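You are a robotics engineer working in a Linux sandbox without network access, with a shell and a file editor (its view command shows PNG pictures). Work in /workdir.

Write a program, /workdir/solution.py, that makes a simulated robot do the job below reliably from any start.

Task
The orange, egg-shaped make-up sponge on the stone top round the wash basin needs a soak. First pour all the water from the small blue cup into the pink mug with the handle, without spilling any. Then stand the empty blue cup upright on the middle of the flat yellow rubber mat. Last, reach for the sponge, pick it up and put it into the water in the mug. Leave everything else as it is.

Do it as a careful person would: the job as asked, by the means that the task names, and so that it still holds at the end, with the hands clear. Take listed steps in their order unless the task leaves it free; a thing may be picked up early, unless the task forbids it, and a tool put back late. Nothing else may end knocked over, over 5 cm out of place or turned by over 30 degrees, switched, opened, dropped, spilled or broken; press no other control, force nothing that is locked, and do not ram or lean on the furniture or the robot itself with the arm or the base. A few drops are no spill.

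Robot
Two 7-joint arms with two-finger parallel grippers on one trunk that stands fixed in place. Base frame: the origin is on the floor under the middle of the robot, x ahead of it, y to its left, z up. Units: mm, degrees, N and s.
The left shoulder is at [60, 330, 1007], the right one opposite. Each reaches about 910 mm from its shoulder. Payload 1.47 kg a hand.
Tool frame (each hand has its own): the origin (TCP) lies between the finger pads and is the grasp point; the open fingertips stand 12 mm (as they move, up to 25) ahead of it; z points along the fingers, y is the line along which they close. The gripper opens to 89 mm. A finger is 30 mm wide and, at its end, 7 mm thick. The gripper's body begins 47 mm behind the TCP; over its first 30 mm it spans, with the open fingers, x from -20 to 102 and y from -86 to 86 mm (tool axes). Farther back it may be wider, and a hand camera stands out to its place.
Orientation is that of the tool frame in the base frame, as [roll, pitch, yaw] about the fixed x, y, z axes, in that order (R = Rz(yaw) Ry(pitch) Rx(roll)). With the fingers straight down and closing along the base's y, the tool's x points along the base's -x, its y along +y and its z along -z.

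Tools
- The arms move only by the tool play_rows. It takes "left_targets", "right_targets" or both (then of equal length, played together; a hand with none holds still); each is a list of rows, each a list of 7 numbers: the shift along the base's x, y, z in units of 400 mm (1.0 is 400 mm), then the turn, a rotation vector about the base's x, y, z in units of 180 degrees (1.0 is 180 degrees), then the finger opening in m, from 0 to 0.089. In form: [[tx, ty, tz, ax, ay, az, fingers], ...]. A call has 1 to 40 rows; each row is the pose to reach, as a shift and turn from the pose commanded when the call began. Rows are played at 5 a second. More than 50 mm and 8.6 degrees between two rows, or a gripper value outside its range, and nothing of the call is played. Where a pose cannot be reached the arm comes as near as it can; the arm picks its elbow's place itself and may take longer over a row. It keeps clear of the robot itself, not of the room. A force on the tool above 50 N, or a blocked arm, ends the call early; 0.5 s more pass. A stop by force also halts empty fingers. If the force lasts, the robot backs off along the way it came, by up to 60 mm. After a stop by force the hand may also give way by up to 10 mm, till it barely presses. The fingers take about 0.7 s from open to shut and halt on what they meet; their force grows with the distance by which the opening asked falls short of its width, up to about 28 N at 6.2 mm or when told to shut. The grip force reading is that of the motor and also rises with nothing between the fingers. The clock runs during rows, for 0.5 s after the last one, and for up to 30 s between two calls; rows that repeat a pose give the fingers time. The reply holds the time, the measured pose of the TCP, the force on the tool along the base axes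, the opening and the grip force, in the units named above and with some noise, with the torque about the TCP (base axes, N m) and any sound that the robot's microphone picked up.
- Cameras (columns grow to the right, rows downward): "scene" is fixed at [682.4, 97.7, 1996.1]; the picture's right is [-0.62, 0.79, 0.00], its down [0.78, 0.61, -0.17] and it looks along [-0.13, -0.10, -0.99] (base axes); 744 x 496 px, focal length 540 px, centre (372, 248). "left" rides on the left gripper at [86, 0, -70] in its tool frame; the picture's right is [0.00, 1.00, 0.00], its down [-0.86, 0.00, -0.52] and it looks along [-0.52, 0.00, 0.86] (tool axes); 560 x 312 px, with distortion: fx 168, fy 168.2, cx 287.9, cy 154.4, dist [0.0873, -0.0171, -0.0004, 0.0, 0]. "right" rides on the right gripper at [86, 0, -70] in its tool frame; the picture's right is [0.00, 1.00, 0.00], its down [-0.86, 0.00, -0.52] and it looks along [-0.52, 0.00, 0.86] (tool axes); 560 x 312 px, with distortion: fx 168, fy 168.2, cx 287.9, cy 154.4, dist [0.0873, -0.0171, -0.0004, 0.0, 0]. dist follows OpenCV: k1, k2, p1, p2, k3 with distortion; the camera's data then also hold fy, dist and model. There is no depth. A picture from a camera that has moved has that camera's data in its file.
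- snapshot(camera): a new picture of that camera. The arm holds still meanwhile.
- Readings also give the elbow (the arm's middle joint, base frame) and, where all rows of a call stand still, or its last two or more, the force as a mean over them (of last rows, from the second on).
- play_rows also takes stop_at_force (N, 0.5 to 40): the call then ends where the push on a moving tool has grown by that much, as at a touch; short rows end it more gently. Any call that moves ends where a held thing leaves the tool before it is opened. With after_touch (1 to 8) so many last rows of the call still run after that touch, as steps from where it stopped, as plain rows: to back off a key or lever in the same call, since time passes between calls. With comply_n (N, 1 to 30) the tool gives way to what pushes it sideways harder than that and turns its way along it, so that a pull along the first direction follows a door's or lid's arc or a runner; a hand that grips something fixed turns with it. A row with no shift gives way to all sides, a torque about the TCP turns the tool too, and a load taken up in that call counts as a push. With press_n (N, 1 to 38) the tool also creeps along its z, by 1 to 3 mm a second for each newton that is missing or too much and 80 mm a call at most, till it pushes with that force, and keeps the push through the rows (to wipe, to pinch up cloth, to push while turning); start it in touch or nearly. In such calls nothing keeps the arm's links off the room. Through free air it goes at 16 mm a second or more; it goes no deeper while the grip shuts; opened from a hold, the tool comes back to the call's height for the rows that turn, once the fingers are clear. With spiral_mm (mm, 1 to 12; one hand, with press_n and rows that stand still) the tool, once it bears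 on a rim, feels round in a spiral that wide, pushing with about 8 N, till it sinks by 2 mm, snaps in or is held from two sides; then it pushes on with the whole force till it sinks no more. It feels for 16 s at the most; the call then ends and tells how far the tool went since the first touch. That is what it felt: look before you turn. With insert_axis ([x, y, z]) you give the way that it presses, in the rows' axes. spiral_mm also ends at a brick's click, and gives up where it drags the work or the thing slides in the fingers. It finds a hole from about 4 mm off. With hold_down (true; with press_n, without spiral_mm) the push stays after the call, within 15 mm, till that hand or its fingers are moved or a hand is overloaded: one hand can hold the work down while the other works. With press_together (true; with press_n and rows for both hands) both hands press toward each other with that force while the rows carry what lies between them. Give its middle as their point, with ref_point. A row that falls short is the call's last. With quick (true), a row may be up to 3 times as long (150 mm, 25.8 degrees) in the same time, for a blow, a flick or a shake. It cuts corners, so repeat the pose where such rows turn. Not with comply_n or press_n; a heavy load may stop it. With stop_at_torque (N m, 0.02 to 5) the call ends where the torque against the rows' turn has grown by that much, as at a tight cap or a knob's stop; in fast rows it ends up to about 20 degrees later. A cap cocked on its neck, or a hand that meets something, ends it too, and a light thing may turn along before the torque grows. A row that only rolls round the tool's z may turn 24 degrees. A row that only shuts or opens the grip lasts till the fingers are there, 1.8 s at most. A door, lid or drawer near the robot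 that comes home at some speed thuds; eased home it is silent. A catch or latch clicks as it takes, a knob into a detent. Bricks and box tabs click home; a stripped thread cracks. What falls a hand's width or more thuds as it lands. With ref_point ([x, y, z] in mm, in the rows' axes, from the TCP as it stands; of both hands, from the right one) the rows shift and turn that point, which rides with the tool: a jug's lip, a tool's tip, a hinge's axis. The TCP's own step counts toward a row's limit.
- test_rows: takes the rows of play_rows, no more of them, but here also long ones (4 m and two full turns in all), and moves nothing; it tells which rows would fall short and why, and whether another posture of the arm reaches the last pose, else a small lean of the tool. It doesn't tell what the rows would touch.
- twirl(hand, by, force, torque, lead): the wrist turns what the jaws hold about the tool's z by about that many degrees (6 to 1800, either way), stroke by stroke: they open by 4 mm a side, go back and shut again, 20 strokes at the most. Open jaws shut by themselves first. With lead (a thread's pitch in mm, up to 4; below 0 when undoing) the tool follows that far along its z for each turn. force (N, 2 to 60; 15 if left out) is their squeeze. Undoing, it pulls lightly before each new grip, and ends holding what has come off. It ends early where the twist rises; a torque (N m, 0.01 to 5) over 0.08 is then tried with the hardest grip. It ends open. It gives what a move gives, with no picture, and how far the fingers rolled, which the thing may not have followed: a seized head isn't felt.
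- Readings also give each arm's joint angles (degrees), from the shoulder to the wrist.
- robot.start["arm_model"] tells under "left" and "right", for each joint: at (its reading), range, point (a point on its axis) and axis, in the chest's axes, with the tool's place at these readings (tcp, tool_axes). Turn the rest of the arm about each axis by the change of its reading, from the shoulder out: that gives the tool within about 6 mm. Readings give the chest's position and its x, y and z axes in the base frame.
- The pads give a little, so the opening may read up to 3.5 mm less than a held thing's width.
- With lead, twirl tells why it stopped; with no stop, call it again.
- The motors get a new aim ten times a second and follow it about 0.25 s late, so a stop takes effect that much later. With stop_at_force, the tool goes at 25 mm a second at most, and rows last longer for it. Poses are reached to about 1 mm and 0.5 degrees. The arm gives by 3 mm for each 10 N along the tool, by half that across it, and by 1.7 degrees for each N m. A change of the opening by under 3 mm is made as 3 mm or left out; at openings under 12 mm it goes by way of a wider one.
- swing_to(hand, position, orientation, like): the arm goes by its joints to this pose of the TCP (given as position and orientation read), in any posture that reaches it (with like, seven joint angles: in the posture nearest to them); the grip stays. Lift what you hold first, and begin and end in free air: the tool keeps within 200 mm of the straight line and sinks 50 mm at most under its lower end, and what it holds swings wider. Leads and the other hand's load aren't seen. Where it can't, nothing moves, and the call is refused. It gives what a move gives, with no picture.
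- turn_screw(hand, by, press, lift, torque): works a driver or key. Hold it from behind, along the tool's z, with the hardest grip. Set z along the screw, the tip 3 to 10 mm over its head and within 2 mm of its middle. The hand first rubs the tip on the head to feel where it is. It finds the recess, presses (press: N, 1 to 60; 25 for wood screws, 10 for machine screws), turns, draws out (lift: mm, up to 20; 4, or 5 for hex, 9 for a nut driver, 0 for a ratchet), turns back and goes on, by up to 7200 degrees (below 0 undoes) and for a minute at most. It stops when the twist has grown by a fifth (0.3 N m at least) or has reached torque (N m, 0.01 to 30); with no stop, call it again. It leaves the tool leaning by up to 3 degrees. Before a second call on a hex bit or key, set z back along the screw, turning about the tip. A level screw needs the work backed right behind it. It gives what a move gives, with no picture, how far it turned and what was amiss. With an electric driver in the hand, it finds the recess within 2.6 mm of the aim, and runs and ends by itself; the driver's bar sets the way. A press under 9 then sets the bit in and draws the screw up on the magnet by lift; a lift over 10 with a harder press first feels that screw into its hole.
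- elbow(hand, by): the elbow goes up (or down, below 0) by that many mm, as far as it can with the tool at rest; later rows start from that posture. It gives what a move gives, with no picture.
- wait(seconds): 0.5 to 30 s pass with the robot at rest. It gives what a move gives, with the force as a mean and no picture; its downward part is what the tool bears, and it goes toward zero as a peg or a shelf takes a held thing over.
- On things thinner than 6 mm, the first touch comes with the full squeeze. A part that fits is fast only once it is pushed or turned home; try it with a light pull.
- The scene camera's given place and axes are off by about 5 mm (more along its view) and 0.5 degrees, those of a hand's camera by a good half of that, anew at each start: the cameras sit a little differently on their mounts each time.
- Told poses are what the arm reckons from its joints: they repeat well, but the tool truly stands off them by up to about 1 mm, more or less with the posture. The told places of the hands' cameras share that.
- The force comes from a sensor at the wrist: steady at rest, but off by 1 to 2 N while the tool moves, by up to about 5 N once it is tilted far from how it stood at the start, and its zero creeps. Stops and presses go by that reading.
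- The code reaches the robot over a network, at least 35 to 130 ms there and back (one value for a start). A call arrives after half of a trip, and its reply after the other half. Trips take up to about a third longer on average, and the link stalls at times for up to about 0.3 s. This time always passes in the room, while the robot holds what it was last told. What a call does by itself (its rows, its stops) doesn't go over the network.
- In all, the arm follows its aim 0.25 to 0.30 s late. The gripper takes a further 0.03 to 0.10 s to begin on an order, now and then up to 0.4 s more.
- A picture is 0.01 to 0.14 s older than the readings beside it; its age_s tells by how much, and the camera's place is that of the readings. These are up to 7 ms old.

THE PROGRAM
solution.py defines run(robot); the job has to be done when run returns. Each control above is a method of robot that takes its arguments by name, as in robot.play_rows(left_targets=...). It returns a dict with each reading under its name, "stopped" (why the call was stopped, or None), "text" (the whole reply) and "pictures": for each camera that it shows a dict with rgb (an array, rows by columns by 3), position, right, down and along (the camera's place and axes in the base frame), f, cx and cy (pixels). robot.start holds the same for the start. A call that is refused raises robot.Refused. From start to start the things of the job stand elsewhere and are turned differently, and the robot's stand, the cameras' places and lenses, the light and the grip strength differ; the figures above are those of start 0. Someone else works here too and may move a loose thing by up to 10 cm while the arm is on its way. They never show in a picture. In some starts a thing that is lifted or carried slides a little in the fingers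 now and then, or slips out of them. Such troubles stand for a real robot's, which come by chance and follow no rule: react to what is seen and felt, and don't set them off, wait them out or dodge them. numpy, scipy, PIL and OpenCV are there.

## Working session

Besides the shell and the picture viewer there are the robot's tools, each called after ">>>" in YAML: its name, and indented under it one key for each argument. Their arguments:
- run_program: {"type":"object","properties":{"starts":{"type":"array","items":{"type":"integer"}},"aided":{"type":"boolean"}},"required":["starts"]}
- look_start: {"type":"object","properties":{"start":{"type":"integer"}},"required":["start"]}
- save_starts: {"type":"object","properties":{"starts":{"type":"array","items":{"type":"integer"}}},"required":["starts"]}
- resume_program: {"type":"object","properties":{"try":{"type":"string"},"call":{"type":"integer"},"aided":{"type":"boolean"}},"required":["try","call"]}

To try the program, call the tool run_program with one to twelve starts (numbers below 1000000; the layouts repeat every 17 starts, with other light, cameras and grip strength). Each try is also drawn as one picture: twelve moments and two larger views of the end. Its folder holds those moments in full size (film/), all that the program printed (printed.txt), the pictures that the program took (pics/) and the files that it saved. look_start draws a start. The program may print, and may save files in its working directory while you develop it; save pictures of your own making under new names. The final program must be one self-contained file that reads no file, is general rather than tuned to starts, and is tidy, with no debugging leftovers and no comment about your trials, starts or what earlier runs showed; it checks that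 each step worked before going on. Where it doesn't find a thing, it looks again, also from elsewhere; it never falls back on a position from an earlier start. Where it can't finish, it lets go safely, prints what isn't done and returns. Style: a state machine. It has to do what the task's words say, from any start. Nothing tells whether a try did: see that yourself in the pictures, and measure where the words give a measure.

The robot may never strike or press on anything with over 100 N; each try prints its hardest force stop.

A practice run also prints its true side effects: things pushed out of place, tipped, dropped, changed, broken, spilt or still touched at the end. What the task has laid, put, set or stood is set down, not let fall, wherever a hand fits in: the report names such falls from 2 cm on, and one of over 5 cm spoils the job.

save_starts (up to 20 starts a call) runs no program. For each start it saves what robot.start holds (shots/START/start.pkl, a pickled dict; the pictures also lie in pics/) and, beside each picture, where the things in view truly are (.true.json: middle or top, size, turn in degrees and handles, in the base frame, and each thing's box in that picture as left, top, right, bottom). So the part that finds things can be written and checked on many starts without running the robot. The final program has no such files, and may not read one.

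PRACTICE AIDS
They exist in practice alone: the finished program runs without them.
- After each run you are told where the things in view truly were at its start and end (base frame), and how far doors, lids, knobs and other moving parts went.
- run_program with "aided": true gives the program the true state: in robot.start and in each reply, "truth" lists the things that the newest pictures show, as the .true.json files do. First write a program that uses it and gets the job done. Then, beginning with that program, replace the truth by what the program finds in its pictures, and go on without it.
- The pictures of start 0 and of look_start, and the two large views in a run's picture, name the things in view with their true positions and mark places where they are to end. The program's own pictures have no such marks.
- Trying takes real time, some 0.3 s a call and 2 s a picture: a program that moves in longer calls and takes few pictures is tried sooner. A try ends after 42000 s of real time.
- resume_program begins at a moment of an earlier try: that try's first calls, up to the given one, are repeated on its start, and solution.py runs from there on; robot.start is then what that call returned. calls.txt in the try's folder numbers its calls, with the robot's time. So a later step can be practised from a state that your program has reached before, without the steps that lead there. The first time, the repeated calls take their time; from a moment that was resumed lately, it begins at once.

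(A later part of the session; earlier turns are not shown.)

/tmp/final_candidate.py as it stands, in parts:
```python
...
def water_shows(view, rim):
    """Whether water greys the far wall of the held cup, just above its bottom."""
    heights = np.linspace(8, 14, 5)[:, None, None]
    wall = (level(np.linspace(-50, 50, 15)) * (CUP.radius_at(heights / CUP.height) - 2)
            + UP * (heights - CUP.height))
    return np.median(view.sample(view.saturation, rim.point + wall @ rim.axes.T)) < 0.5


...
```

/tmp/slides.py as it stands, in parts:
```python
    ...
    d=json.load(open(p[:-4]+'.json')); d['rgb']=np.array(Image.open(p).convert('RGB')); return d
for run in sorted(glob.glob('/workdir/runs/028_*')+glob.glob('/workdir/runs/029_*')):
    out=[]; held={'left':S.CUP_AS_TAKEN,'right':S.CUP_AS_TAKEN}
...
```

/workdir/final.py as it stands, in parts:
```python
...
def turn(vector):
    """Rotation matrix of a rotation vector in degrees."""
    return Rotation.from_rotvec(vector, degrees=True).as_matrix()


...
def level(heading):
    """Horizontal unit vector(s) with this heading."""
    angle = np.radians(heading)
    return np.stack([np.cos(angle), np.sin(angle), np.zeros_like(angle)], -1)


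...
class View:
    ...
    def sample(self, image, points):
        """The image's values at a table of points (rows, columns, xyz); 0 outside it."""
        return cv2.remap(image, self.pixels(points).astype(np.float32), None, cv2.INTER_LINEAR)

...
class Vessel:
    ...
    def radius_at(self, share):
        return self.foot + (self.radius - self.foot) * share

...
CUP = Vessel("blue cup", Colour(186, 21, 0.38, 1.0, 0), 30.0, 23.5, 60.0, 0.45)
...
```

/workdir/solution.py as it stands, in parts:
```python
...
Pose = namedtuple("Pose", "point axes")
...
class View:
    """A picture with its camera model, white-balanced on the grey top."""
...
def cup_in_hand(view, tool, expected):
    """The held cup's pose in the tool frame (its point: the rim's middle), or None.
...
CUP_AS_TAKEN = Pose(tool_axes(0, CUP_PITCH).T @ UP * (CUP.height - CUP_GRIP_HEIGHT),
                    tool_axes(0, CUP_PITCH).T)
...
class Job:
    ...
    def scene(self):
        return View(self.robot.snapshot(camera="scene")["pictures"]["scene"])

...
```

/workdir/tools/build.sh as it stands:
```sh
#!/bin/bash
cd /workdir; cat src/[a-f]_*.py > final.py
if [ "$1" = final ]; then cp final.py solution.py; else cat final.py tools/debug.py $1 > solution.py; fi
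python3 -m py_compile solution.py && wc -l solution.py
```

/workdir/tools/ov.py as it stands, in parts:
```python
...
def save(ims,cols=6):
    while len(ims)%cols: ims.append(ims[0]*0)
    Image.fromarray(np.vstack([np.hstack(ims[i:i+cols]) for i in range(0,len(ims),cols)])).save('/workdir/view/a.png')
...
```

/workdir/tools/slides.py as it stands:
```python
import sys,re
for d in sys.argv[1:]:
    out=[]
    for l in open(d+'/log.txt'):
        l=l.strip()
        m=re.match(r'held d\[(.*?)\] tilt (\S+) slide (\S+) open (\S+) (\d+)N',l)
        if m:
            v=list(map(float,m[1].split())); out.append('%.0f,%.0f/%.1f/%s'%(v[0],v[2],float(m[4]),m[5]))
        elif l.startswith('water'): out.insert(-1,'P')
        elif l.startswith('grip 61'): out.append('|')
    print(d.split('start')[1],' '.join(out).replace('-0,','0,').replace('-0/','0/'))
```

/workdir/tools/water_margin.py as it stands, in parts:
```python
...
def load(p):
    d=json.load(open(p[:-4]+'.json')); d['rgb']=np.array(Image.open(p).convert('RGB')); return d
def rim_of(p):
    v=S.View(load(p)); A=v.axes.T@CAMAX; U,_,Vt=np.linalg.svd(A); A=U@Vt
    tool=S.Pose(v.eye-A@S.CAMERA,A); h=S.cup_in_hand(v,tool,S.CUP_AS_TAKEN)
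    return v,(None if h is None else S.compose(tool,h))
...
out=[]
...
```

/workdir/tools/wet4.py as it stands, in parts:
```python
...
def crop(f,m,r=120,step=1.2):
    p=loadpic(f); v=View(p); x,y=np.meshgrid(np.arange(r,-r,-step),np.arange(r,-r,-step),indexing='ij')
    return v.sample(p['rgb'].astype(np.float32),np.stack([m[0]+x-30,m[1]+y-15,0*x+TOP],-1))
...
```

View /tmp/low.png

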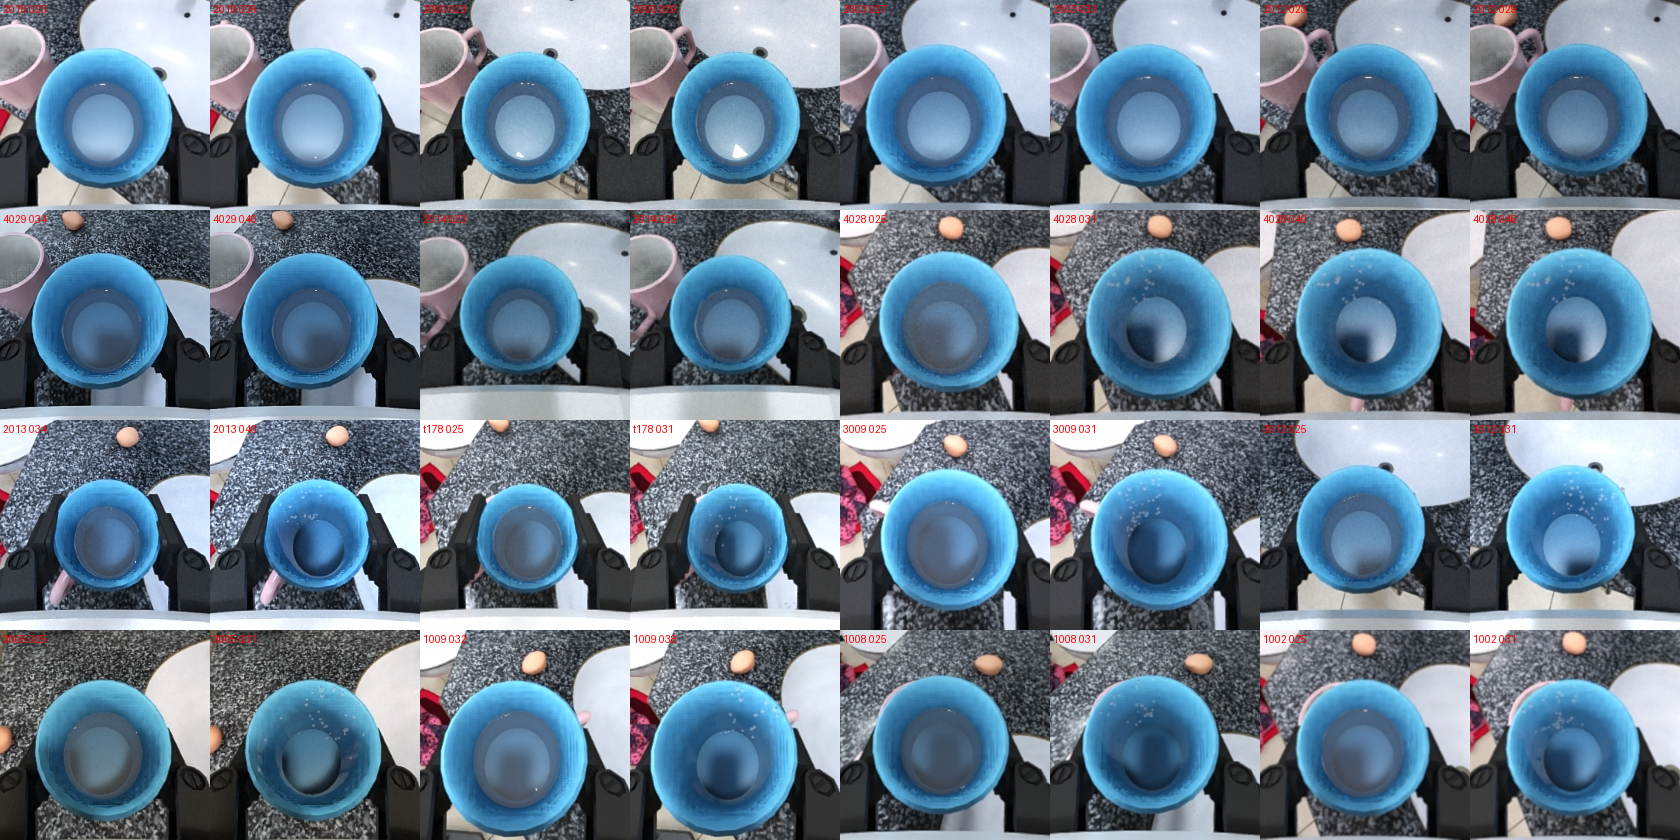

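```bash
cd /workdir && cat > /tmp/ring.py <<'E'
import sys, pickle, os, numpy as np
sys.dont_write_bytecode=True
src=open('/workdir/tools/water_margin.py').read().split('out=[]')[0]; exec(src)
o=pickle.load(open('/tmp/water.pkl','rb'))
band=(H>=8)&(H<=14)
full,empty=[],[]
for x in o:
    second=x[0]=='029_start4028' and '040_' in x[1]
    (empty if second else full).append(x[1])
    (full if x[4][band].max()<0.45 else empty).append(x[2])
def values(p):
    v,rim=rim_of(p); out={}
    for lean in (-8,-4,0,4,8):
        axes=rim.axes@S.turn([0,lean,0])
        heights=np.linspace(8,14,5)[:,None,None]
        def samp(angles):
            wall=S.level(angles)*(S.CUP.radius_at(heights/60)-2)+S.UP*(heights-60)
            return v.sample(v.saturation,rim.point+wall@axes.T)
        far=samp(np.linspace(-50,50,15)); ring=samp(np.arange(0,360,10.0))
        out[lean]=[np.median(far),np.median(far,1).max(),np.median(ring),np.percentile(ring,60),np.percentile(ring,67),np.percentile(ring,75)]
    return out
F=[values(p) for p in full]; E=[values(p) for p in empty]
np.set_printoptions(precision=2,linewidth=200,suppress=True)
print(len(F),len(E),'cols: far median, far max row, ring p50, p60, p67, p75')
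for lean in (-8,-4,0,4,8):
    f=np.array([x[lean] for x in F]); e=np.array([x[lean] for x in E])
    print(f'lean {lean:3d} full max',f.max(0),' missed',(f>=.5).sum(0),'| empty min',e.min(0),' false',(e<.5).sum(0))
E
python3 /tmp/ring.py
```

```text
91 81 cols: far median, far max row, ring p50, p60, p67, p75
lean  -8 full max [0.51 0.65 0.4  0.41 0.42 0.44]  missed [ 1 16  0  0  0  0] | empty min [0.59 0.59 0.53 0.54 0.56 0.57]  false [0 0 0 0 0 0]
lean  -4 full max [0.43 0.43 0.41 0.42 0.43 0.44]  missed [0 0 0 0 0 0] | empty min [0.58 0.58 0.52 0.56 0.57 0.58]  false [0 0 0 0 0 0]
lean   0 full max [0.42 0.42 0.42 0.43 0.44 0.47]  missed [0 0 0 0 0 0] | empty min [0.49 0.57 0.52 0.55 0.56 0.58]  false [2 0 0 0 0 0]
lean   4 full max [0.42 0.43 0.43 0.51 0.58 0.69]  missed [ 0  0  0  1 21 81] | empty min [0.42 0.43 0.55 0.58 0.6  0.61]  false [5 3 0 0 0 0]
lean   8 full max [0.44 0.44 0.45 0.58 0.64 0.66]  missed [ 0  0  0 44 80 85] | empty min [0.38 0.4  0.53 0.54 0.56 0.58]  false [18 13  0  0  0  0]
```

```bash
cd /workdir && python3 - <<'E'
p='src/c_hand_vision.py'; s=open(p).read()
s=s.replace('"""Whether water greys the far wall of the held cup, just above its bottom."""','"""Whether water greys the wall of the held cup, all round and just above its bottom."""')
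s=s.replace('wall = (level(np.linspace(-50, 50, 15)) * (CUP','wall = (level(np.arange(0, 360, 10.0)) * (CUP')
s=s.replace('wall @ rim.axes.T)) < 0.5\n','wall @ rim.axes.T)) < 0.48\n')
open(p,'w').write(s)
p='src/e_plan.py'; s=open(p).read(); open(p,'w').write(s.rstrip('\n')+'\n\n')
E
tools/build.sh final; rm -rf __pycache__; diff /tmp/final_candidate.py solution.py; awk 'length>100' solution.py | wc -l; md5sum solution.py
```

```text
1167 solution.py
361c361
<     """Whether water greys the far wall of the held cup, just above its bottom."""
---
>     """Whether water greys the wall of the held cup, all round and just above its bottom."""
363c363
<     wall = (level(np.linspace(-50, 50, 15)) * (CUP.radius_at(heights / CUP.height) - 2)
---
>     wall = (level(np.arange(0, 360, 10.0)) * (CUP.radius_at(heights / CUP.height) - 2)
365c365
<     return np.median(view.sample(view.saturation, rim.point + wall @ rim.axes.T)) < 0.5
---
>     return np.median(view.sample(view.saturation, rim.point + wall @ rim.axes.T)) < 0.48
740a741
> 
0
94b134d51791da22d90be8a0cd667391  solution.py
```

>>> run_program:
  starts: [4033,4034,4035,4036,4037,4038,4039,4040,4041,4042,4043,4044]
  aided: false

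```text
start 4033: the program ran to its end; ended at 117 s after 72 calls; force stops 0; side effects: none; picture: runs/030_start4033/film.png
truly, at the start (base frame, mm): dosing cup middle [544.0, -209.0, 834.0], turned -27.0 degrees; pink tooth mug middle [558.0, 84.0, 862.0], turned 45.0 degrees; silicone soap mat middle [625.0, -373.0, 806.0], turned 92.0 degrees; make-up sponge middle [847.0, 273.0, 821.0]; face towel middle [675.0, -454.0, 1428.0], its own corners [[567.0, -542.0, 1338.0], [788.0, -380.0, 1352.0], [778.0, -376.0, 1303.0], [567.0, -535.0, 1317.0]], 9% lying open
truly, at the end (base frame, mm): dosing cup middle [625.0, -373.0, 838.0], turned -44.0 degrees; pink tooth mug middle [558.0, 84.0, 862.0], turned 44.0 degrees; silicone soap mat middle [625.0, -373.0, 806.0], turned 92.0 degrees; make-up sponge middle [553.0, 62.0, 828.0]; face mask sachet middle [572.0, -578.0, 878.0], turned 180.0 degrees; face mask sachet middle [575.0, -587.0, 879.0], turned 180.0 degrees; serum cap middle [665.0, -560.0, 937.0], turned -65.0 degrees; face towel middle [675.0, -454.0, 1428.0], its own corners [[567.0, -542.0, 1338.0], [788.0, -380.0, 1352.0], [778.0, -376.0, 1303.0], [567.0, -535.0, 1317.0]], 9% lying open
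truly, parts that move: switch box cover turns from 0 (shut) to 120 (open) degrees: -0 at the start, -0 to -0 on the way, -0 at the end; vanity right door turns from 0 (shut) to 84 (open) degrees: 0 at the start, 0 to 0 on the way, 0 at the end; basin tap lever turns from 0 (shut) to 25 (open) degrees: -0 at the start, -0 to -0 on the way, -0 at the end
done: pour the water into the mug
done: stand the cup on the mat
done: put the sponge into the mug

start 4034: the program ran to its end; ended at 150 s after 91 calls; force stops 0; side effects: none; picture: runs/030_start4034/film.png
truly, at the start (base frame, mm): dosing cup middle [551.0, -85.0, 834.0], turned 135.0 degrees; pink tooth mug middle [632.0, 190.0, 862.0], turned -164.0 degrees; silicone soap mat middle [594.0, -302.0, 806.0], turned -2.0 degrees; make-up sponge middle [795.0, 294.0, 821.0]
truly, at the end (base frame, mm): dosing cup middle [585.0, -304.0, 838.0], turned 80.0 degrees; pink tooth mug middle [632.0, 190.0, 862.0], turned -164.0 degrees; silicone soap mat middle [594.0, -302.0, 806.0], turned -2.0 degrees; make-up sponge middle [652.0, 196.0, 829.0]; face mask sachet middle [572.0, -528.0, 878.0], turned 180.0 degrees; face mask sachet middle [575.0, -537.0, 879.0], turned 180.0 degrees; serum cap middle [665.0, -510.0, 937.0], turned -65.0 degrees; serum bottle middle [665.0, -510.0, 871.0], turned -65.0 degrees; face towel middle [675.0, -404.0, 1428.0], its own corners [[567.0, -492.0, 1338.0], [788.0, -330.0, 1352.0], [778.0, -326.0, 1303.0], [567.0, -485.0, 1317.0]], 9% lying open; hair oil cap middle [732.0, -523.0, 954.0], turned -80.0 degrees
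truly, parts that move: vanity left door turns from 0 (shut) to 100 (open) degrees: 0 at the start, 0 to 0 on the way, 0 at the end; basin tap lever turns from 0 (shut) to 25 (open) degrees: -0 at the start, -0 to -0 on the way, -0 at the end
done: pour the water into the mug
done: stand the cup on the mat
done: put the sponge into the mug

start 4035: the program ran to its end; ended at 102 s after 65 calls; force stops 0; side effects: none; picture: runs/030_start4035/film.png
truly, at the start (base frame, mm): dosing cup middle [557.0, -45.0, 834.0], turned 116.0 degrees; pink tooth mug middle [578.0, 105.0, 862.0], turned -11.0 degrees; silicone soap mat middle [573.0, -308.0, 806.0], turned -119.0 degrees; make-up sponge middle [669.0, 223.0, 821.0]; face towel middle [675.0, -404.0, 1428.0], its own corners [[567.0, -492.0, 1338.0], [788.0, -330.0, 1352.0], [778.0, -326.0, 1303.0], [567.0, -485.0, 1317.0]], 9% lying open
truly, at the end (base frame, mm): dosing cup middle [570.0, -305.0, 838.0], turned 88.0 degrees; pink tooth mug middle [578.0, 104.0, 862.0], turned -10.0 degrees; silicone soap mat middle [573.0, -308.0, 806.0], turned -119.0 degrees; make-up sponge middle [567.0, 111.0, 828.0]; face mask sachet middle [572.0, -528.0, 878.0], turned -180.0 degrees; face mask sachet middle [575.0, -537.0, 879.0], turned -180.0 degrees; serum cap middle [665.0, -510.0, 937.0], turned -65.0 degrees; serum bottle middle [665.0, -510.0, 871.0], turned -65.0 degrees; face towel middle [675.0, -404.0, 1428.0], its own corners [[567.0, -492.0, 1338.0], [788.0, -330.0, 1352.0], [778.0, -326.0, 1303.0], [567.0, -485.0, 1317.0]], 9% lying open
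truly, parts that move: switch box cover turns from 0 (shut) to 120 (open) degrees: -0 at the start, -0 to -0 on the way, -0 at the end; vanity left door turns from 0 (shut) to 100 (open) degrees: 0 at the start, 0 to 0 on the way, 0 at the end; basin tap lever turns from 0 (shut) to 25 (open) degrees: -0 at the start, -0 to -0 on the way, -0 at the end
done: pour the water into the mug
done: stand the cup on the mat
done: put the sponge into the mug

start 4036: the program ran to its end; ended at 109 s after 65 calls; force stops 0; side effects: none; picture: runs/030_start4036/film.png
truly, at the start (base frame, mm): dosing cup middle [522.0, -182.0, 834.0], turned -26.0 degrees; pink tooth mug middle [592.0, 108.0, 862.0], turned -158.0 degrees; silicone soap mat middle [590.0, -400.0, 806.0], turned -90.0 degrees; make-up sponge middle [793.0, 232.0, 821.0]
truly, at the end (base frame, mm): dosing cup middle [588.0, -399.0, 838.0], turned -44.0 degrees; pink tooth mug middle [592.0, 108.0, 862.0], turned -158.0 degrees; silicone soap mat middle [590.0, -400.0, 806.0], turned -90.0 degrees; make-up sponge middle [616.0, 110.0, 828.0]; switch box cover middle [685.0, -554.0, 1219.0], turned to -0.0 degrees (shut 0.0, open 120.0); face mask sachet middle [572.0, -578.0, 878.0], turned 180.0 degrees; face mask sachet middle [575.0, -587.0, 879.0], turned 180.0 degrees; serum cap middle [665.0, -560.0, 937.0], turned -65.0 degrees; face towel middle [675.0, -454.0, 1428.0], its own corners [[567.0, -542.0, 1338.0], [788.0, -380.0, 1352.0], [778.0, -376.0, 1303.0], [567.0, -535.0, 1317.0]], 9% lying open
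truly, parts that move: switch box cover turns from 0 (shut) to 120 (open) degrees: -0 at the start, -0 to -0 on the way, -0 at the end; vanity left door turns from 0 (shut) to 100 (open) degrees: 0 at the start, 0 to 0 on the way, 0 at the end; vanity right door turns from 0 (shut) to 84 (open) degrees: 0 at the start, 0 to 0 on the way, 0 at the end; basin tap lever turns from 0 (shut) to 25 (open) degrees: -0 at the start, -0 to -0 on the way, -0 at the end
done: pour the water into the mug
done: stand the cup on the mat
done: put the sponge into the mug

start 4037: the program ran to its end; ended at 108 s after 65 calls; force stops 0; side effects: none; picture: runs/030_start4037/film.png
truly, at the start (base frame, mm): dosing cup middle [567.0, -61.0, 834.0], turned -76.0 degrees; pink tooth mug middle [581.0, 154.0, 862.0], turned -163.0 degrees; silicone soap mat middle [586.0, -302.0, 806.0], turned -82.0 degrees; make-up sponge middle [686.0, 400.0, 821.0]
truly, at the end (base frame, mm): dosing cup middle [583.0, -304.0, 838.0], turned -101.0 degrees; pink tooth mug middle [581.0, 154.0, 862.0], turned -163.0 degrees; silicone soap mat middle [586.0, -302.0, 806.0], turned -82.0 degrees; make-up sponge middle [593.0, 164.0, 831.0]; switch box cover middle [685.0, -504.0, 1219.0], turned to -0.0 degrees (shut 0.0, open 120.0); face mask sachet middle [572.0, -528.0, 878.0], turned 180.0 degrees; face mask sachet middle [575.0, -537.0, 879.0], turned 180.0 degrees; serum cap middle [665.0, -510.0, 937.0], turned -65.0 degrees; serum bottle middle [665.0, -510.0, 871.0], turned -65.0 degrees; face towel middle [675.0, -404.0, 1428.0], its own corners [[567.0, -492.0, 1338.0], [788.0, -330.0, 1352.0], [778.0, -326.0, 1303.0], [567.0, -485.0, 1317.0]],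 9% lying open; hair oil cap middle [732.0, -523.0, 954.0], turned -80.0 degrees
truly, parts that move: switch box cover turns from 0 (shut) to 120 (open) degrees: -0 at the start, -0 to -0 on the way, -0 at the end; vanity left door turns from 0 (shut) to 100 (open) degrees: 0 at the start, 0 to 0 on the way, 0 at the end; basin tap lever turns from 0 (shut) to 25 (open) degrees: -0 at the start, -0 to -0 on the way, -0 at the end
done: pour the water into the mug
done: stand the cup on the mat
done: put the sponge into the mug

start 4038: the program ran to its end; ended at 109 s after 67 calls; force stops 0; side effects: none; picture: runs/030_start4038/film.png
truly, at the start (base frame, mm): dosing cup middle [546.0, -140.0, 834.0], turned -66.0 degrees; pink tooth mug middle [543.0, -13.0, 862.0], turned -170.0 degrees; silicone soap mat middle [577.0, -359.0, 806.0], turned -151.0 degrees; make-up sponge middle [865.0, 257.0, 821.0]
truly, at the end (base frame, mm): dosing cup middle [569.0, -357.0, 838.0], turned -75.0 degrees; pink tooth mug middle [543.0, -13.0, 862.0], turned -170.0 degrees; silicone soap mat middle [577.0, -359.0, 806.0], turned -151.0 degrees; make-up sponge middle [564.0, -9.0, 828.0]; face mask sachet middle [572.0, -578.0, 878.0], turned -180.0 degrees; face mask sachet middle [575.0, -587.0, 879.0], turned -180.0 degrees; serum cap middle [665.0, -560.0, 937.0], turned -65.0 degrees; face towel middle [675.0, -454.0, 1428.0], its own corners [[567.0, -542.0, 1338.0], [788.0, -380.0, 1352.0], [778.0, -376.0, 1303.0], [567.0, -535.0, 1317.0]], 9% lying open
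truly, parts that move: vanity left door turns from 0 (shut) to 100 (open) degrees: 0 at the start, 0 to 0 on the way, 0 at the end; basin tap lever turns from 0 (shut) to 25 (open) degrees: -0 at the start, -0 to -0 on the way, -0 at the end
done: pour the water into the mug
done: stand the cup on the mat
done: put the sponge into the mug

start 4039: the program ran to its end; ended at 118 s after 72 calls; force stops 0; side effects: none; picture: runs/030_start4039/film.png
truly, at the start (base frame, mm): dosing cup middle [572.0, 12.0, 834.0], turned -177.0 degrees; pink tooth mug middle [633.0, 177.0, 862.0], turned 75.0 degrees; silicone soap mat middle [636.0, -338.0, 806.0], turned 96.0 degrees; make-up sponge middle [795.0, 288.0, 821.0]
truly, at the end (base frame, mm): dosing cup middle [635.0, -338.0, 838.0], turned 147.0 degrees; pink tooth mug middle [633.0, 177.0, 862.0], turned 75.0 degrees; silicone soap mat middle [636.0, -338.0, 806.0], turned 96.0 degrees; make-up sponge middle [621.0, 168.0, 827.0]; face mask sachet middle [572.0, -528.0, 878.0], turned -180.0 degrees; face mask sachet middle [575.0, -537.0, 879.0], turned -180.0 degrees; serum cap middle [665.0, -510.0, 937.0], turned -65.0 degrees; serum bottle middle [665.0, -510.0, 871.0], turned -65.0 degrees; face towel middle [675.0, -404.0, 1428.0], its own corners [[567.0, -492.0, 1338.0], [788.0, -330.0, 1352.0], [778.0, -326.0, 1303.0], [567.0, -485.0, 1317.0]], 9% lying open; hair oil cap middle [732.0, -523.0, 954.0], turned -80.0 degrees
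truly, parts that move: switch box cover turns from 0 (shut) to 120 (open) degrees: -0 at the start, -0 to -0 on the way, -0 at the end; vanity left door turns from 0 (shut) to 100 (open) degrees: 0 at the start, 0 to 0 on the way, 0 at the end; basin tap lever turns from 0 (shut) to 25 (open) degrees: -0 at the start, -0 to -0 on the way, -0 at the end
done: pour the water into the mug
done: stand the cup on the mat
done: put the sponge into the mug

start 4040: the program ran to its end; ended at 113 s after 65 calls; force stops 0; side effects: none; picture: runs/030_start4040/film.png
truly, at the start (base frame, mm): dosing cup middle [569.0, -180.0, 834.0], turned -106.0 degrees; pink tooth mug middle [547.0, -6.0, 862.0], turned -7.0 degrees; silicone soap mat middle [574.0, -403.0, 806.0], turned -94.0 degrees; make-up sponge middle [868.0, 356.0, 821.0]
truly, at the end (base frame, mm): dosing cup middle [570.0, -399.0, 838.0], turned -130.0 degrees; pink tooth mug middle [547.0, -6.0, 862.0], turned -7.0 degrees; silicone soap mat middle [574.0, -403.0, 806.0], turned -94.0 degrees; make-up sponge middle [534.0, -4.0, 830.0]; face mask sachet middle [572.0, -578.0, 878.0], turned 180.0 degrees; face mask sachet middle [575.0, -587.0, 879.0], turned 180.0 degrees; serum cap middle [665.0, -560.0, 937.0], turned -65.0 degrees; face towel middle [675.0, -454.0, 1428.0], its own corners [[567.0, -542.0, 1338.0], [788.0, -380.0, 1352.0], [778.0, -376.0, 1303.0], [567.0, -535.0, 1317.0]], 9% lying open
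truly, parts that move: switch box cover turns from 0 (shut) to 120 (open) degrees: -0 at the start, -0 to -0 on the way, -0 at the end; vanity left door turns from 0 (shut) to 100 (open) degrees: 0 at the start, 0 to 0 on the way, 0 at the end; basin tap lever turns from 0 (shut) to 25 (open) degrees: -0 at the start, -0 to -0 on the way, -0 at the end; shampoo pump slides from 0 (shut) to 14 (open) mm: -0 at the start, -0 to -0 on the way, -0 at the end; flush lever turns from 0 (shut) to 35 (open) degrees: -0 at the start, -0 to -0 on the way, -0 at the end
done: pour the water into the mug
done: stand the cup on the mat
done: put the sponge into the mug

start 4041: the program ran to its end; ended at 149 s after 88 calls; force stops 0; side effects: none; picture: runs/030_start4041/film.png
truly, at the start (base frame, mm): dosing cup middle [564.0, -111.0, 834.0], turned -59.0 degrees; pink tooth mug middle [572.0, 290.0, 862.0], turned -143.0 degrees; silicone soap mat middle [590.0, -300.0, 806.0], turned -90.0 degrees; make-up sponge middle [706.0, 287.0, 821.0]
truly, at the end (base frame, mm): dosing cup middle [586.0, -302.0, 838.0], turned -84.0 degrees; pink tooth mug middle [572.0, 290.0, 862.0], turned -143.0 degrees; silicone soap mat middle [590.0, -300.0, 806.0], turned -90.0 degrees; make-up sponge middle [581.0, 309.0, 831.0]; face mask sachet middle [572.0, -478.0, 878.0], turned 180.0 degrees; face mask sachet middle [575.0, -487.0, 879.0], turned 180.0 degrees; serum cap middle [665.0, -460.0, 937.0], turned -65.0 degrees; serum bottle middle [665.0, -460.0, 871.0], turned -65.0 degrees; face towel middle [675.0, -354.0, 1428.0], its own corners [[567.0, -442.0, 1338.0], [788.0, -280.0, 1352.0], [778.0, -276.0, 1303.0], [567.0, -435.0, 1317.0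]], 9% lying open; eye drop box middle [710.0, -427.0, 835.0], turned -65.0 degrees
truly, parts that move: switch box cover turns from 0 (shut) to 120 (open) degrees: -0 at the start, -0 to -0 on the way, -0 at the end; vanity left door turns from 0 (shut) to 100 (open) degrees: 0 at the start, 0 to 0 on the way, 0 at the end; vanity right door turns from 0 (shut) to 84 (open) degrees: 0 at the start, 0 to 0 on the way, 0 at the end
done: pour the water into the mug
done: stand the cup on the mat
done: put the sponge into the mug

start 4042: the program ran to its end; ended at 146 s after 88 calls; force stops 0; side effects: none; picture: runs/030_start4042/film.png
truly, at the start (base frame, mm): dosing cup middle [559.0, -73.0, 834.0], turned 25.0 degrees; pink tooth mug middle [714.0, 194.0, 862.0], turned 122.0 degrees; silicone soap mat middle [590.0, -400.0, 806.0], turned -90.0 degrees; make-up sponge middle [761.0, 351.0, 821.0]
truly, at the end (base frame, mm): dosing cup middle [586.0, -401.0, 838.0], turned -27.0 degrees; pink tooth mug middle [714.0, 194.0, 862.0], turned 122.0 degrees; silicone soap mat middle [590.0, -400.0, 806.0], turned -90.0 degrees; make-up sponge middle [728.0, 185.0, 831.0]; face mask sachet middle [572.0, -578.0, 878.0], turned 180.0 degrees; face mask sachet middle [575.0, -587.0, 879.0], turned 180.0 degrees; serum cap middle [665.0, -560.0, 937.0], turned -65.0 degrees; face towel middle [675.0, -454.0, 1428.0], its own corners [[567.0, -542.0, 1338.0], [788.0, -380.0, 1352.0], [778.0, -376.0, 1303.0], [567.0, -535.0, 1317.0]], 9% lying open
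truly, parts that move: switch box cover turns from 0 (shut) to 120 (open) degrees: -0 at the start, -0 to -0 on the way, -0 at the end; vanity left door turns from 0 (shut) to 100 (open) degrees: 0 at the start, 0 to 0 on the way, 0 at the end; basin tap lever turns from 0 (shut) to 25 (open) degrees: -0 at the start, -0 to -0 on the way, -0 at the end
done: pour the water into the mug
done: stand the cup on the mat
done: put the sponge into the mug

start 4043: the program ran to its end; ended at 123 s after 72 calls; force stops 0; side effects: none; picture: runs/030_start4043/film.png
truly, at the start (base frame, mm): dosing cup middle [579.0, -199.0, 834.0], turned 140.0 degrees; pink tooth mug middle [562.0, 103.0, 862.0], turned 73.0 degrees; silicone soap mat middle [590.0, -350.0, 806.0], turned -90.0 degrees; make-up sponge middle [722.0, 326.0, 821.0]; face towel middle [675.0, -404.0, 1428.0], its own corners [[567.0, -492.0, 1338.0], [788.0, -330.0, 1352.0], [778.0, -326.0, 1303.0], [567.0, -485.0, 1317.0]], 9% lying open
truly, at the end (base frame, mm): dosing cup middle [588.0, -349.0, 838.0], turned 124.0 degrees; pink tooth mug middle [562.0, 103.0, 862.0], turned 72.0 degrees; silicone soap mat middle [590.0, -350.0, 806.0], turned -90.0 degrees; make-up sponge middle [553.0, 76.0, 830.0]; switch box cover middle [685.0, -504.0, 1219.0], turned to -0.0 degrees (shut 0.0, open 120.0); face mask sachet middle [572.0, -528.0, 878.0], turned 180.0 degrees; face mask sachet middle [575.0, -537.0, 879.0], turned 180.0 degrees; serum cap middle [665.0, -510.0, 937.0], turned -65.0 degrees; serum bottle middle [665.0, -510.0, 871.0], turned -65.0 degrees; face towel middle [675.0, -404.0, 1428.0], its own corners [[567.0, -492.0, 1338.0], [788.0, -330.0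, 1352.0], [778.0, -326.0, 1303.0], [567.0, -485.0, 1317.0]], 9% lying open; hair oil cap middle [732.0, -523.0, 954.0], turned -80.0 degrees
truly, parts that move: switch box cover turns from 0 (shut) to 120 (open) degrees: -0 at the start, -0 to -0 on the way, -0 at the end; basin tap lever turns from 0 (shut) to 25 (open) degrees: -0 at the start, -0 to -0 on the way, -0 at the end
done: pour the water into the mug
done: stand the cup on the mat
done: put the sponge into the mug

start 4044: the program ran to its end; ended at 125 s after 72 calls; force stops 0; side effects: none; picture: runs/030_start4044/film.png
truly, at the start (base frame, mm): dosing cup middle [571.0, -172.0, 834.0], turned -106.0 degrees; pink tooth mug middle [594.0, 224.0, 862.0], turned 71.0 degrees; silicone soap mat middle [576.0, -410.0, 806.0], turned 175.0 degrees; make-up sponge middle [733.0, 286.0, 821.0]
truly, at the end (base frame, mm): dosing cup middle [574.0, -409.0, 838.0], turned -162.0 degrees; pink tooth mug middle [594.0, 223.0, 862.0], turned 71.0 degrees; silicone soap mat middle [576.0, -410.0, 806.0], turned 175.0 degrees; make-up sponge middle [587.0, 208.0, 830.0]; switch box cover middle [685.0, -554.0, 1219.0], turned to -0.0 degrees (shut 0.0, open 120.0); face mask sachet middle [572.0, -578.0, 878.0], turned 180.0 degrees; face mask sachet middle [575.0, -587.0, 879.0], turned 180.0 degrees; serum cap middle [665.0, -560.0, 937.0], turned -65.0 degrees; face towel middle [675.0, -454.0, 1428.0], its own corners [[567.0, -542.0, 1338.0], [788.0, -380.0, 1352.0], [778.0, -376.0, 1303.0], [567.0, -535.0, 1317.0]], 9% lying open
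truly, parts that move: switch box cover turns from 0 (shut) to 120 (open) degrees: -0 at the start, -0 to -0 on the way, -0 at the end; vanity left door turns from 0 (shut) to 100 (open) degrees: 0 at the start, 0 to 0 on the way, 0 at the end; basin tap lever turns from 0 (shut) to 25 (open) degrees: -0 at the start, -0 to -0 on the way, -0 at the end
done: pour the water into the mug
done: stand the cup on the mat
done: put the sponge into the mug
```

>>> run_program:
  starts: [4045,4046,4047,4048,4049]
  aided: false

```text
start 4045: the program ran to its end; ended at 106 s after 65 calls; force stops 0; side effects: none; picture: runs/031_start4045/film.png
truly, at the start (base frame, mm): dosing cup middle [572.0, 11.0, 834.0], turned 61.0 degrees; pink tooth mug middle [559.0, 175.0, 862.0], turned -166.0 degrees; silicone soap mat middle [590.0, -300.0, 806.0], turned -90.0 degrees; make-up sponge middle [702.0, 318.0, 821.0]; switch box cover middle [685.0, -454.0, 1219.0], turned to -0.0 degrees (shut 0.0, open 120.0)
truly, at the end (base frame, mm): dosing cup middle [588.0, -300.0, 838.0], turned 40.0 degrees; pink tooth mug middle [559.0, 175.0, 862.0], turned -166.0 degrees; silicone soap mat middle [590.0, -300.0, 806.0], turned -90.0 degrees; make-up sponge middle [577.0, 181.0, 828.0]; face mask sachet middle [572.0, -478.0, 878.0], turned 180.0 degrees; face mask sachet middle [575.0, -487.0, 879.0], turned 180.0 degrees; serum cap middle [665.0, -460.0, 937.0], turned -65.0 degrees; serum bottle middle [665.0, -460.0, 871.0], turned -65.0 degrees; hair oil cap middle [732.0, -473.0, 954.0], turned -80.0 degrees; eye drop box middle [710.0, -427.0, 835.0], turned -65.0 degrees
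truly, parts that move: switch box cover turns from 0 (shut) to 120 (open) degrees: -0 at the start, -0 to -0 on the way, -0 at the end; vanity left door turns from 0 (shut) to 100 (open) degrees: 0 at the start, 0 to 0 on the way, 0 at the end; basin tap lever turns from 0 (shut) to 25 (open) degrees: -0 at the start, -0 to -0 on the way, -0 at the end
done: pour the water into the mug
done: stand the cup on the mat
done: put the sponge into the mug

start 4046: the program ran to its end; ended at 110 s after 67 calls; force stops 0; side effects: none; picture: runs/031_start4046/film.png
truly, at the start (base frame, mm): dosing cup middle [566.0, -34.0, 834.0], turned -104.0 degrees; pink tooth mug middle [579.0, 220.0, 862.0], turned 135.0 degrees; silicone soap mat middle [637.0, -341.0, 806.0], turned 90.0 degrees; make-up sponge middle [697.0, 348.0, 821.0]
truly, at the end (base frame, mm): dosing cup middle [639.0, -342.0, 838.0], turned -143.0 degrees; pink tooth mug middle [579.0, 220.0, 862.0], turned 135.0 degrees; silicone soap mat middle [637.0, -341.0, 806.0], turned 90.0 degrees; make-up sponge middle [583.0, 208.0, 829.0]; face mask sachet middle [572.0, -528.0, 878.0], turned 180.0 degrees; face mask sachet middle [575.0, -537.0, 879.0], turned 180.0 degrees; serum cap middle [665.0, -510.0, 937.0], turned -65.0 degrees; serum bottle middle [665.0, -510.0, 871.0], turned -65.0 degrees
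truly, parts that move: switch box cover turns from 0 (shut) to 120 (open) degrees: -0 at the start, -0 to -0 on the way, -0 at the end; vanity left door turns from 0 (shut) to 100 (open) degrees: 0 at the start, 0 to 0 on the way, 0 at the end; basin tap lever turns from 0 (shut) to 25 (open) degrees: -0 at the start, -0 to -0 on the way, -0 at the end
done: pour the water into the mug
done: stand the cup on the mat
done: put the sponge into the mug

start 4047: the program ran to its end; ended at 138 s after 86 calls; force stops 0; side effects: none; picture: runs/031_start4047/film.png
truly, at the start (base frame, mm): dosing cup middle [566.0, -88.0, 834.0], turned -179.0 degrees; pink tooth mug middle [671.0, 195.0, 862.0], turned -124.0 degrees; silicone soap mat middle [590.0, -400.0, 806.0], turned -90.0 degrees; make-up sponge middle [860.0, 277.0, 821.0]
truly, at the end (base frame, mm): dosing cup middle [587.0, -402.0, 838.0], turned 141.0 degrees; pink tooth mug middle [671.0, 195.0, 862.0], turned -124.0 degrees; silicone soap mat middle [590.0, -400.0, 806.0], turned -90.0 degrees; make-up sponge middle [682.0, 207.0, 831.0]; face towel middle [675.0, -454.0, 1428.0], its own corners [[567.0, -542.0, 1338.0], [788.0, -380.0, 1352.0], [778.0, -376.0, 1303.0], [567.0, -535.0, 1317.0]], 9% lying open
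truly, parts that move: switch box cover turns from 0 (shut) to 120 (open) degrees: -0 at the start, -0 to -0 on the way, -0 at the end; vanity left door turns from 0 (shut) to 100 (open) degrees: 0 at the start, 0 to 0 on the way, 0 at the end; basin tap lever turns from 0 (shut) to 25 (open) degrees: -0 at the start, -0 to -0 on the way, -0 at the end
done: pour the water into the mug
done: stand the cup on the mat
done: put the sponge into the mug

start 4048: the program ran to its end; ended at 150 s after 93 calls; force stops 0; side effects: none; picture: runs/031_start4048/film.png
truly, at the start (base frame, mm): dosing cup middle [565.0, -3.0, 834.0], turned -40.0 degrees; pink tooth mug middle [630.0, 340.0, 862.0], turned -180.0 degrees; silicone soap mat middle [590.0, -350.0, 806.0], turned -90.0 degrees; make-up sponge middle [780.0, 393.0, 821.0]
truly, at the end (base frame, mm): dosing cup middle [586.0, -349.0, 838.0], turned -73.0 degrees; pink tooth mug middle [630.0, 340.0, 862.0], turned -180.0 degrees; silicone soap mat middle [590.0, -350.0, 806.0], turned -90.0 degrees; make-up sponge middle [646.0, 342.0, 828.0]; face mask sachet middle [572.0, -528.0, 878.0], turned -180.0 degrees; face mask sachet middle [575.0, -537.0, 879.0], turned -180.0 degrees; serum cap middle [665.0, -510.0, 937.0], turned -65.0 degrees; serum bottle middle [665.0, -510.0, 871.0], turned -65.0 degrees; face towel middle [675.0, -404.0, 1428.0], its own corners [[567.0, -492.0, 1338.0], [788.0, -330.0, 1352.0], [778.0, -326.0, 1303.0], [567.0, -485.0, 1317.0]], 9% lying open
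truly, parts that move: vanity left door turns from 0 (shut) to 100 (open) degrees: 0 at the start, 0 to 0 on the way, 0 at the end; basin tap lever turns from 0 (shut) to 25 (open) degrees: -0 at the start, -0 to -0 on the way, -0 at the end
done: pour the water into the mug
done: stand the cup on the mat
done: put the sponge into the mug

start 4049: the program ran to its end; ended at 109 s after 65 calls; force stops 0; side effects: none; picture: runs/031_start4049/film.png
truly, at the start (base frame, mm): dosing cup middle [727.0, -378.0, 834.0], turned 81.0 degrees; pink tooth mug middle [551.0, -92.0, 862.0], turned 76.0 degrees; silicone soap mat middle [590.0, -400.0, 806.0], turned -90.0 degrees; make-up sponge middle [780.0, 348.0, 821.0]
truly, at the end (base frame, mm): dosing cup middle [587.0, -402.0, 838.0], turned 77.0 degrees; pink tooth mug middle [551.0, -92.0, 862.0], turned 76.0 degrees; silicone soap mat middle [590.0, -400.0, 806.0], turned -90.0 degrees; make-up sponge middle [551.0, -113.0, 828.0]; switch box cover middle [685.0, -554.0, 1219.0], turned to -0.0 degrees (shut 0.0, open 120.0); face mask sachet middle [572.0, -578.0, 878.0], turned 180.0 degrees; face mask sachet middle [575.0, -587.0, 879.0], turned 180.0 degrees; serum cap middle [665.0, -560.0, 937.0], turned -65.0 degrees; face towel middle [675.0, -454.0, 1428.0], its own corners [[567.0, -542.0, 1338.0], [788.0, -380.0, 1352.0], [778.0, -376.0, 1303.0], [567.0, -535.0, 1317.0]], 9% lying open
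truly, parts that move: switch box cover turns from 0 (shut) to 120 (open) degrees: -0 at the start, -0 to -0 on the way, -0 at the end; basin tap lever turns from 0 (shut) to 25 (open) degrees: -0 at the start, -0 to -0 on the way, -0 at the end
done: pour the water into the mug
done: stand the cup on the mat
done: put the sponge into the mug
```

```bash
cd /workdir && sed -i "s#runs/028_\*#runs/030_*#; s#runs/029_\*#runs/031_*#" /tmp/slides.py && python3 -B /tmp/slides.py && python3 -B - <<'E'
import sys, glob, json, os, numpy as np
from PIL import Image, ImageDraw
sys.path.insert(0,'/workdir')
import solution as S
CAMAX=np.array([[0,1,0],[-0.857,0,-0.515],[-0.515,0,0.857]])
def load(p):
    d=json.load(open(p[:-4]+'.json')); d['rgb']=np.array(Image.open(p).convert('RGB')); return d
runs=sorted(glob.glob('runs/030_*')+glob.glob('runs/031_*'))
T=180
im=Image.new('RGB',(3*(2*T+270),6*T))
for i,run in enumerate(runs):
    ps=[p for p in sorted(glob.glob(run+'/pics/*.png')) if 'scene' not in p and not os.path.basename(p).startswith('000')]
    held=[]
    for p in ps:
        v=S.View(load(p)); A=v.axes.T@CAMAX; U,_,Vt=np.linalg.svd(A); A=U@Vt
        h=S.cup_in_hand(v,S.Pose(v.eye-A@S.CAMERA,A),S.CUP_AS_TAKEN)
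        if h is not None and np.linalg.norm(h.point-S.CUP_AS_TAKEN.point)<40: held.append(p)
    x,y=(i%3)*(2*T+270),(i//3)*T
    a=Image.open(held[-1]).convert('RGB').crop((185,102,395,312)).resize((T,T))
    ImageDraw.Draw(a).text((3,3),run[-4:],fill=(255,0,0))
    b=Image.open(ps[-1]).convert('RGB').crop((228,94,348,214)).resize((T,T),Image.LANCZOS)
    c=Image.open(sorted(glob.glob(run+'/pics/*scene.png'))[-1]).convert('RGB').crop((130,100,640,440)).resize((270,T),Image.LANCZOS)
    im.paste(a,(x,y)); im.paste(b,(x+T,y)); im.paste(c,(x+2*T,y))
im.save('/tmp/ends.png')
E
md5sum solution.py runs/030_start4033/solution.py runs/031_start4049/solution.py; grep -nE "open\(|truth|pickle|import os|json" solution.py
```

```text
030_start4033 72 calls [011-037 slide 2 (ahead 0, up -2)] :: 
030_start4034 91 calls [011-027 slide 13 (ahead 1, up -13)] [043-070 slide 14 (ahead 7, up 12)] :: 
030_start4035 65 calls [011-037 slide 2 (ahead 1, up -2)] :: 
030_start4036 65 calls [012-037 slide 4 (ahead 1, up 3)] :: 
030_start4037 65 calls [011-037 slide 1 (ahead 1, up -1)] :: 
030_start4038 67 calls [012-040 slide 9 (ahead 7, up 6)] :: 
030_start4039 72 calls [011-037 slide 2 (ahead 1, up -2)] :: 
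030_start4040 65 calls [012-037 slide 1 (ahead 0, up -1)] :: 
030_start4041 88 calls [011-035 slide 0 (ahead 0, up 0)] [054-066 slide 2 (ahead 1, up -1)] :: 
030_start4042 88 calls [011-035 slide 1 (ahead -1, up 0)] [054-065 slide 2 (ahead 0, up -2)] :: 
030_start4043 72 calls [012-038 slide 2 (ahead 1, up -1)] :: 
030_start4044 72 calls [011-038 slide 1 (ahead 0, up -1)] :: 
031_start4045 65 calls [011-037 slide 2 (ahead -1, up 2)] :: 
031_start4046 67 calls [011-040 slide 3 (ahead 3, up 0)] :: 
031_start4047 86 calls [011-035 slide 4 (ahead -1, up 4)] [051-063 slide 2 (ahead 0, up -1)] :: 
031_start4048 93 calls [011-035 slide 1 (ahead 1, up 0)] [051-063 slide 5 (ahead -0, up 5)] :: 
031_start4049 65 calls [011-037 slide 2 (ahead 0, up -1)] :: 
94b134d51791da22d90be8a0cd667391  solution.py
94b134d51791da22d90be8a0cd667391  runs/030_start4033/solution.py
94b134d51791da22d90be8a0cd667391  runs/031_start4049/solution.py
```

View /tmp/ends.png

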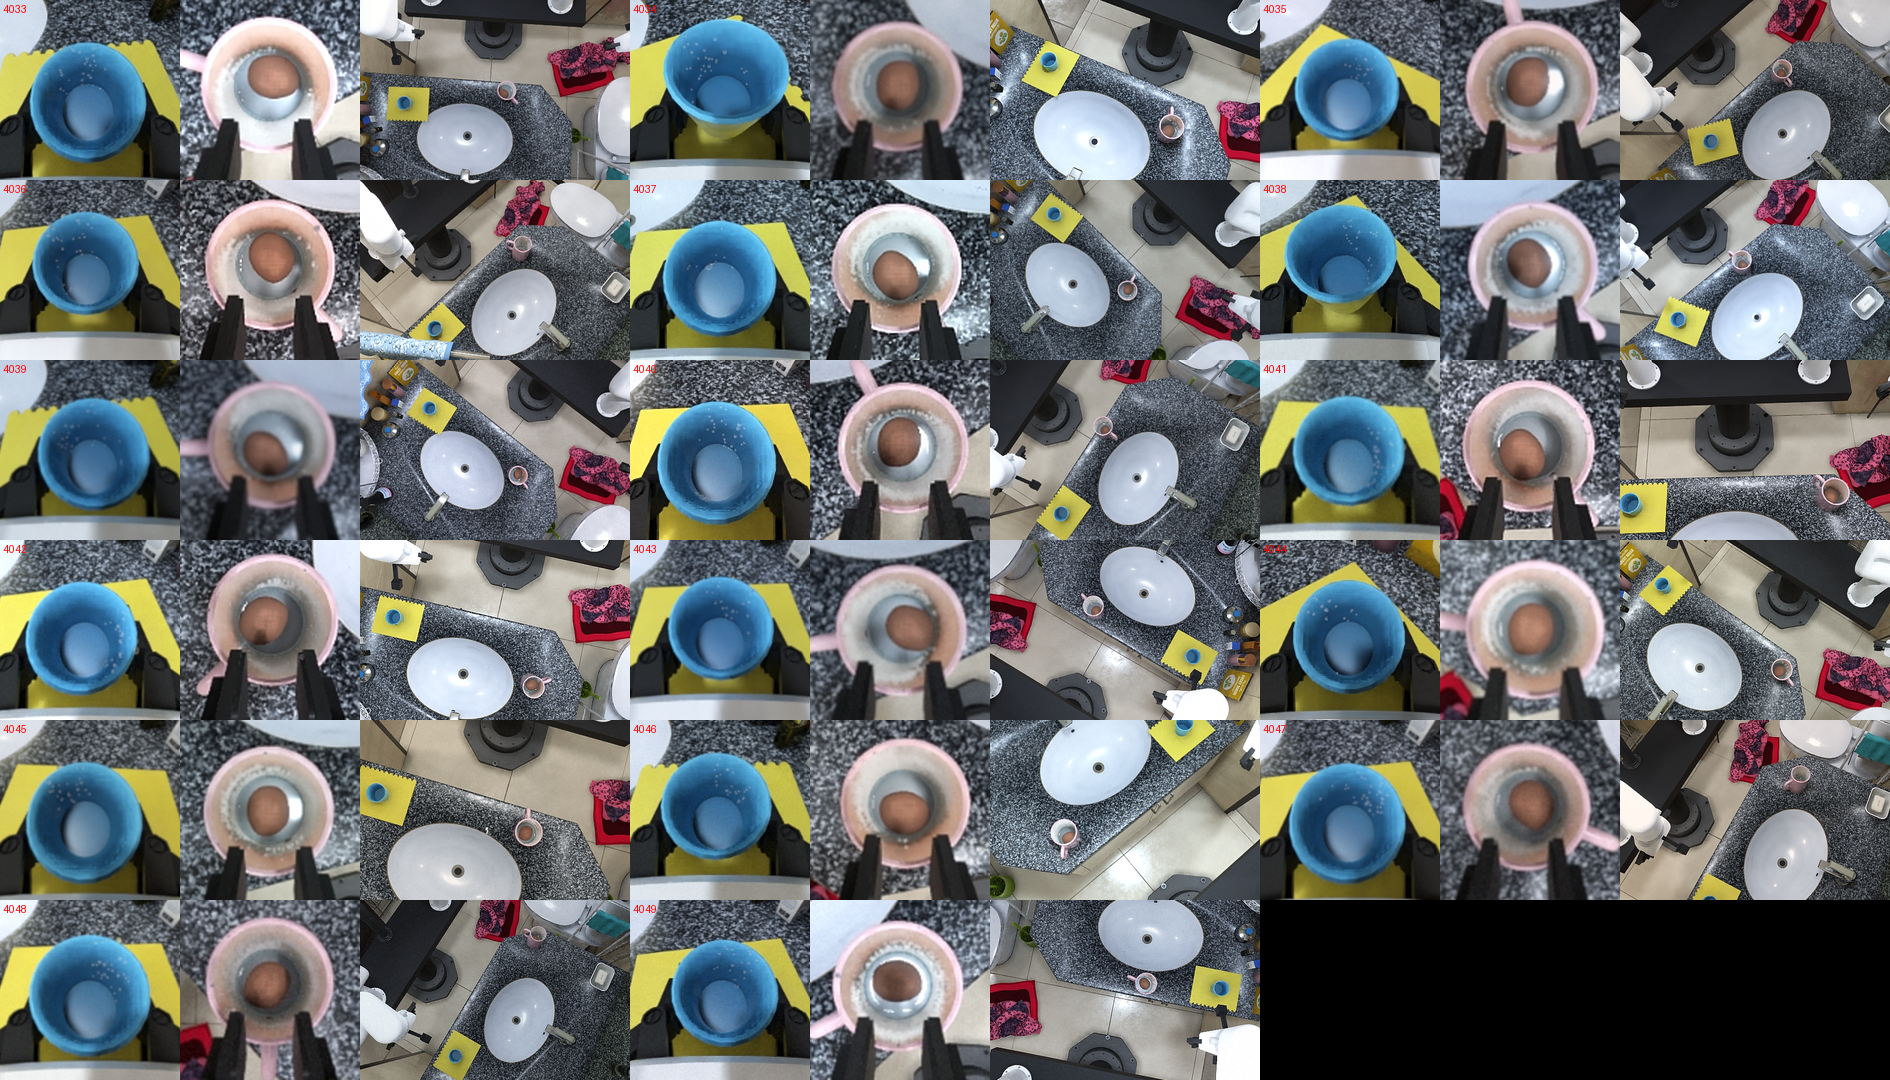

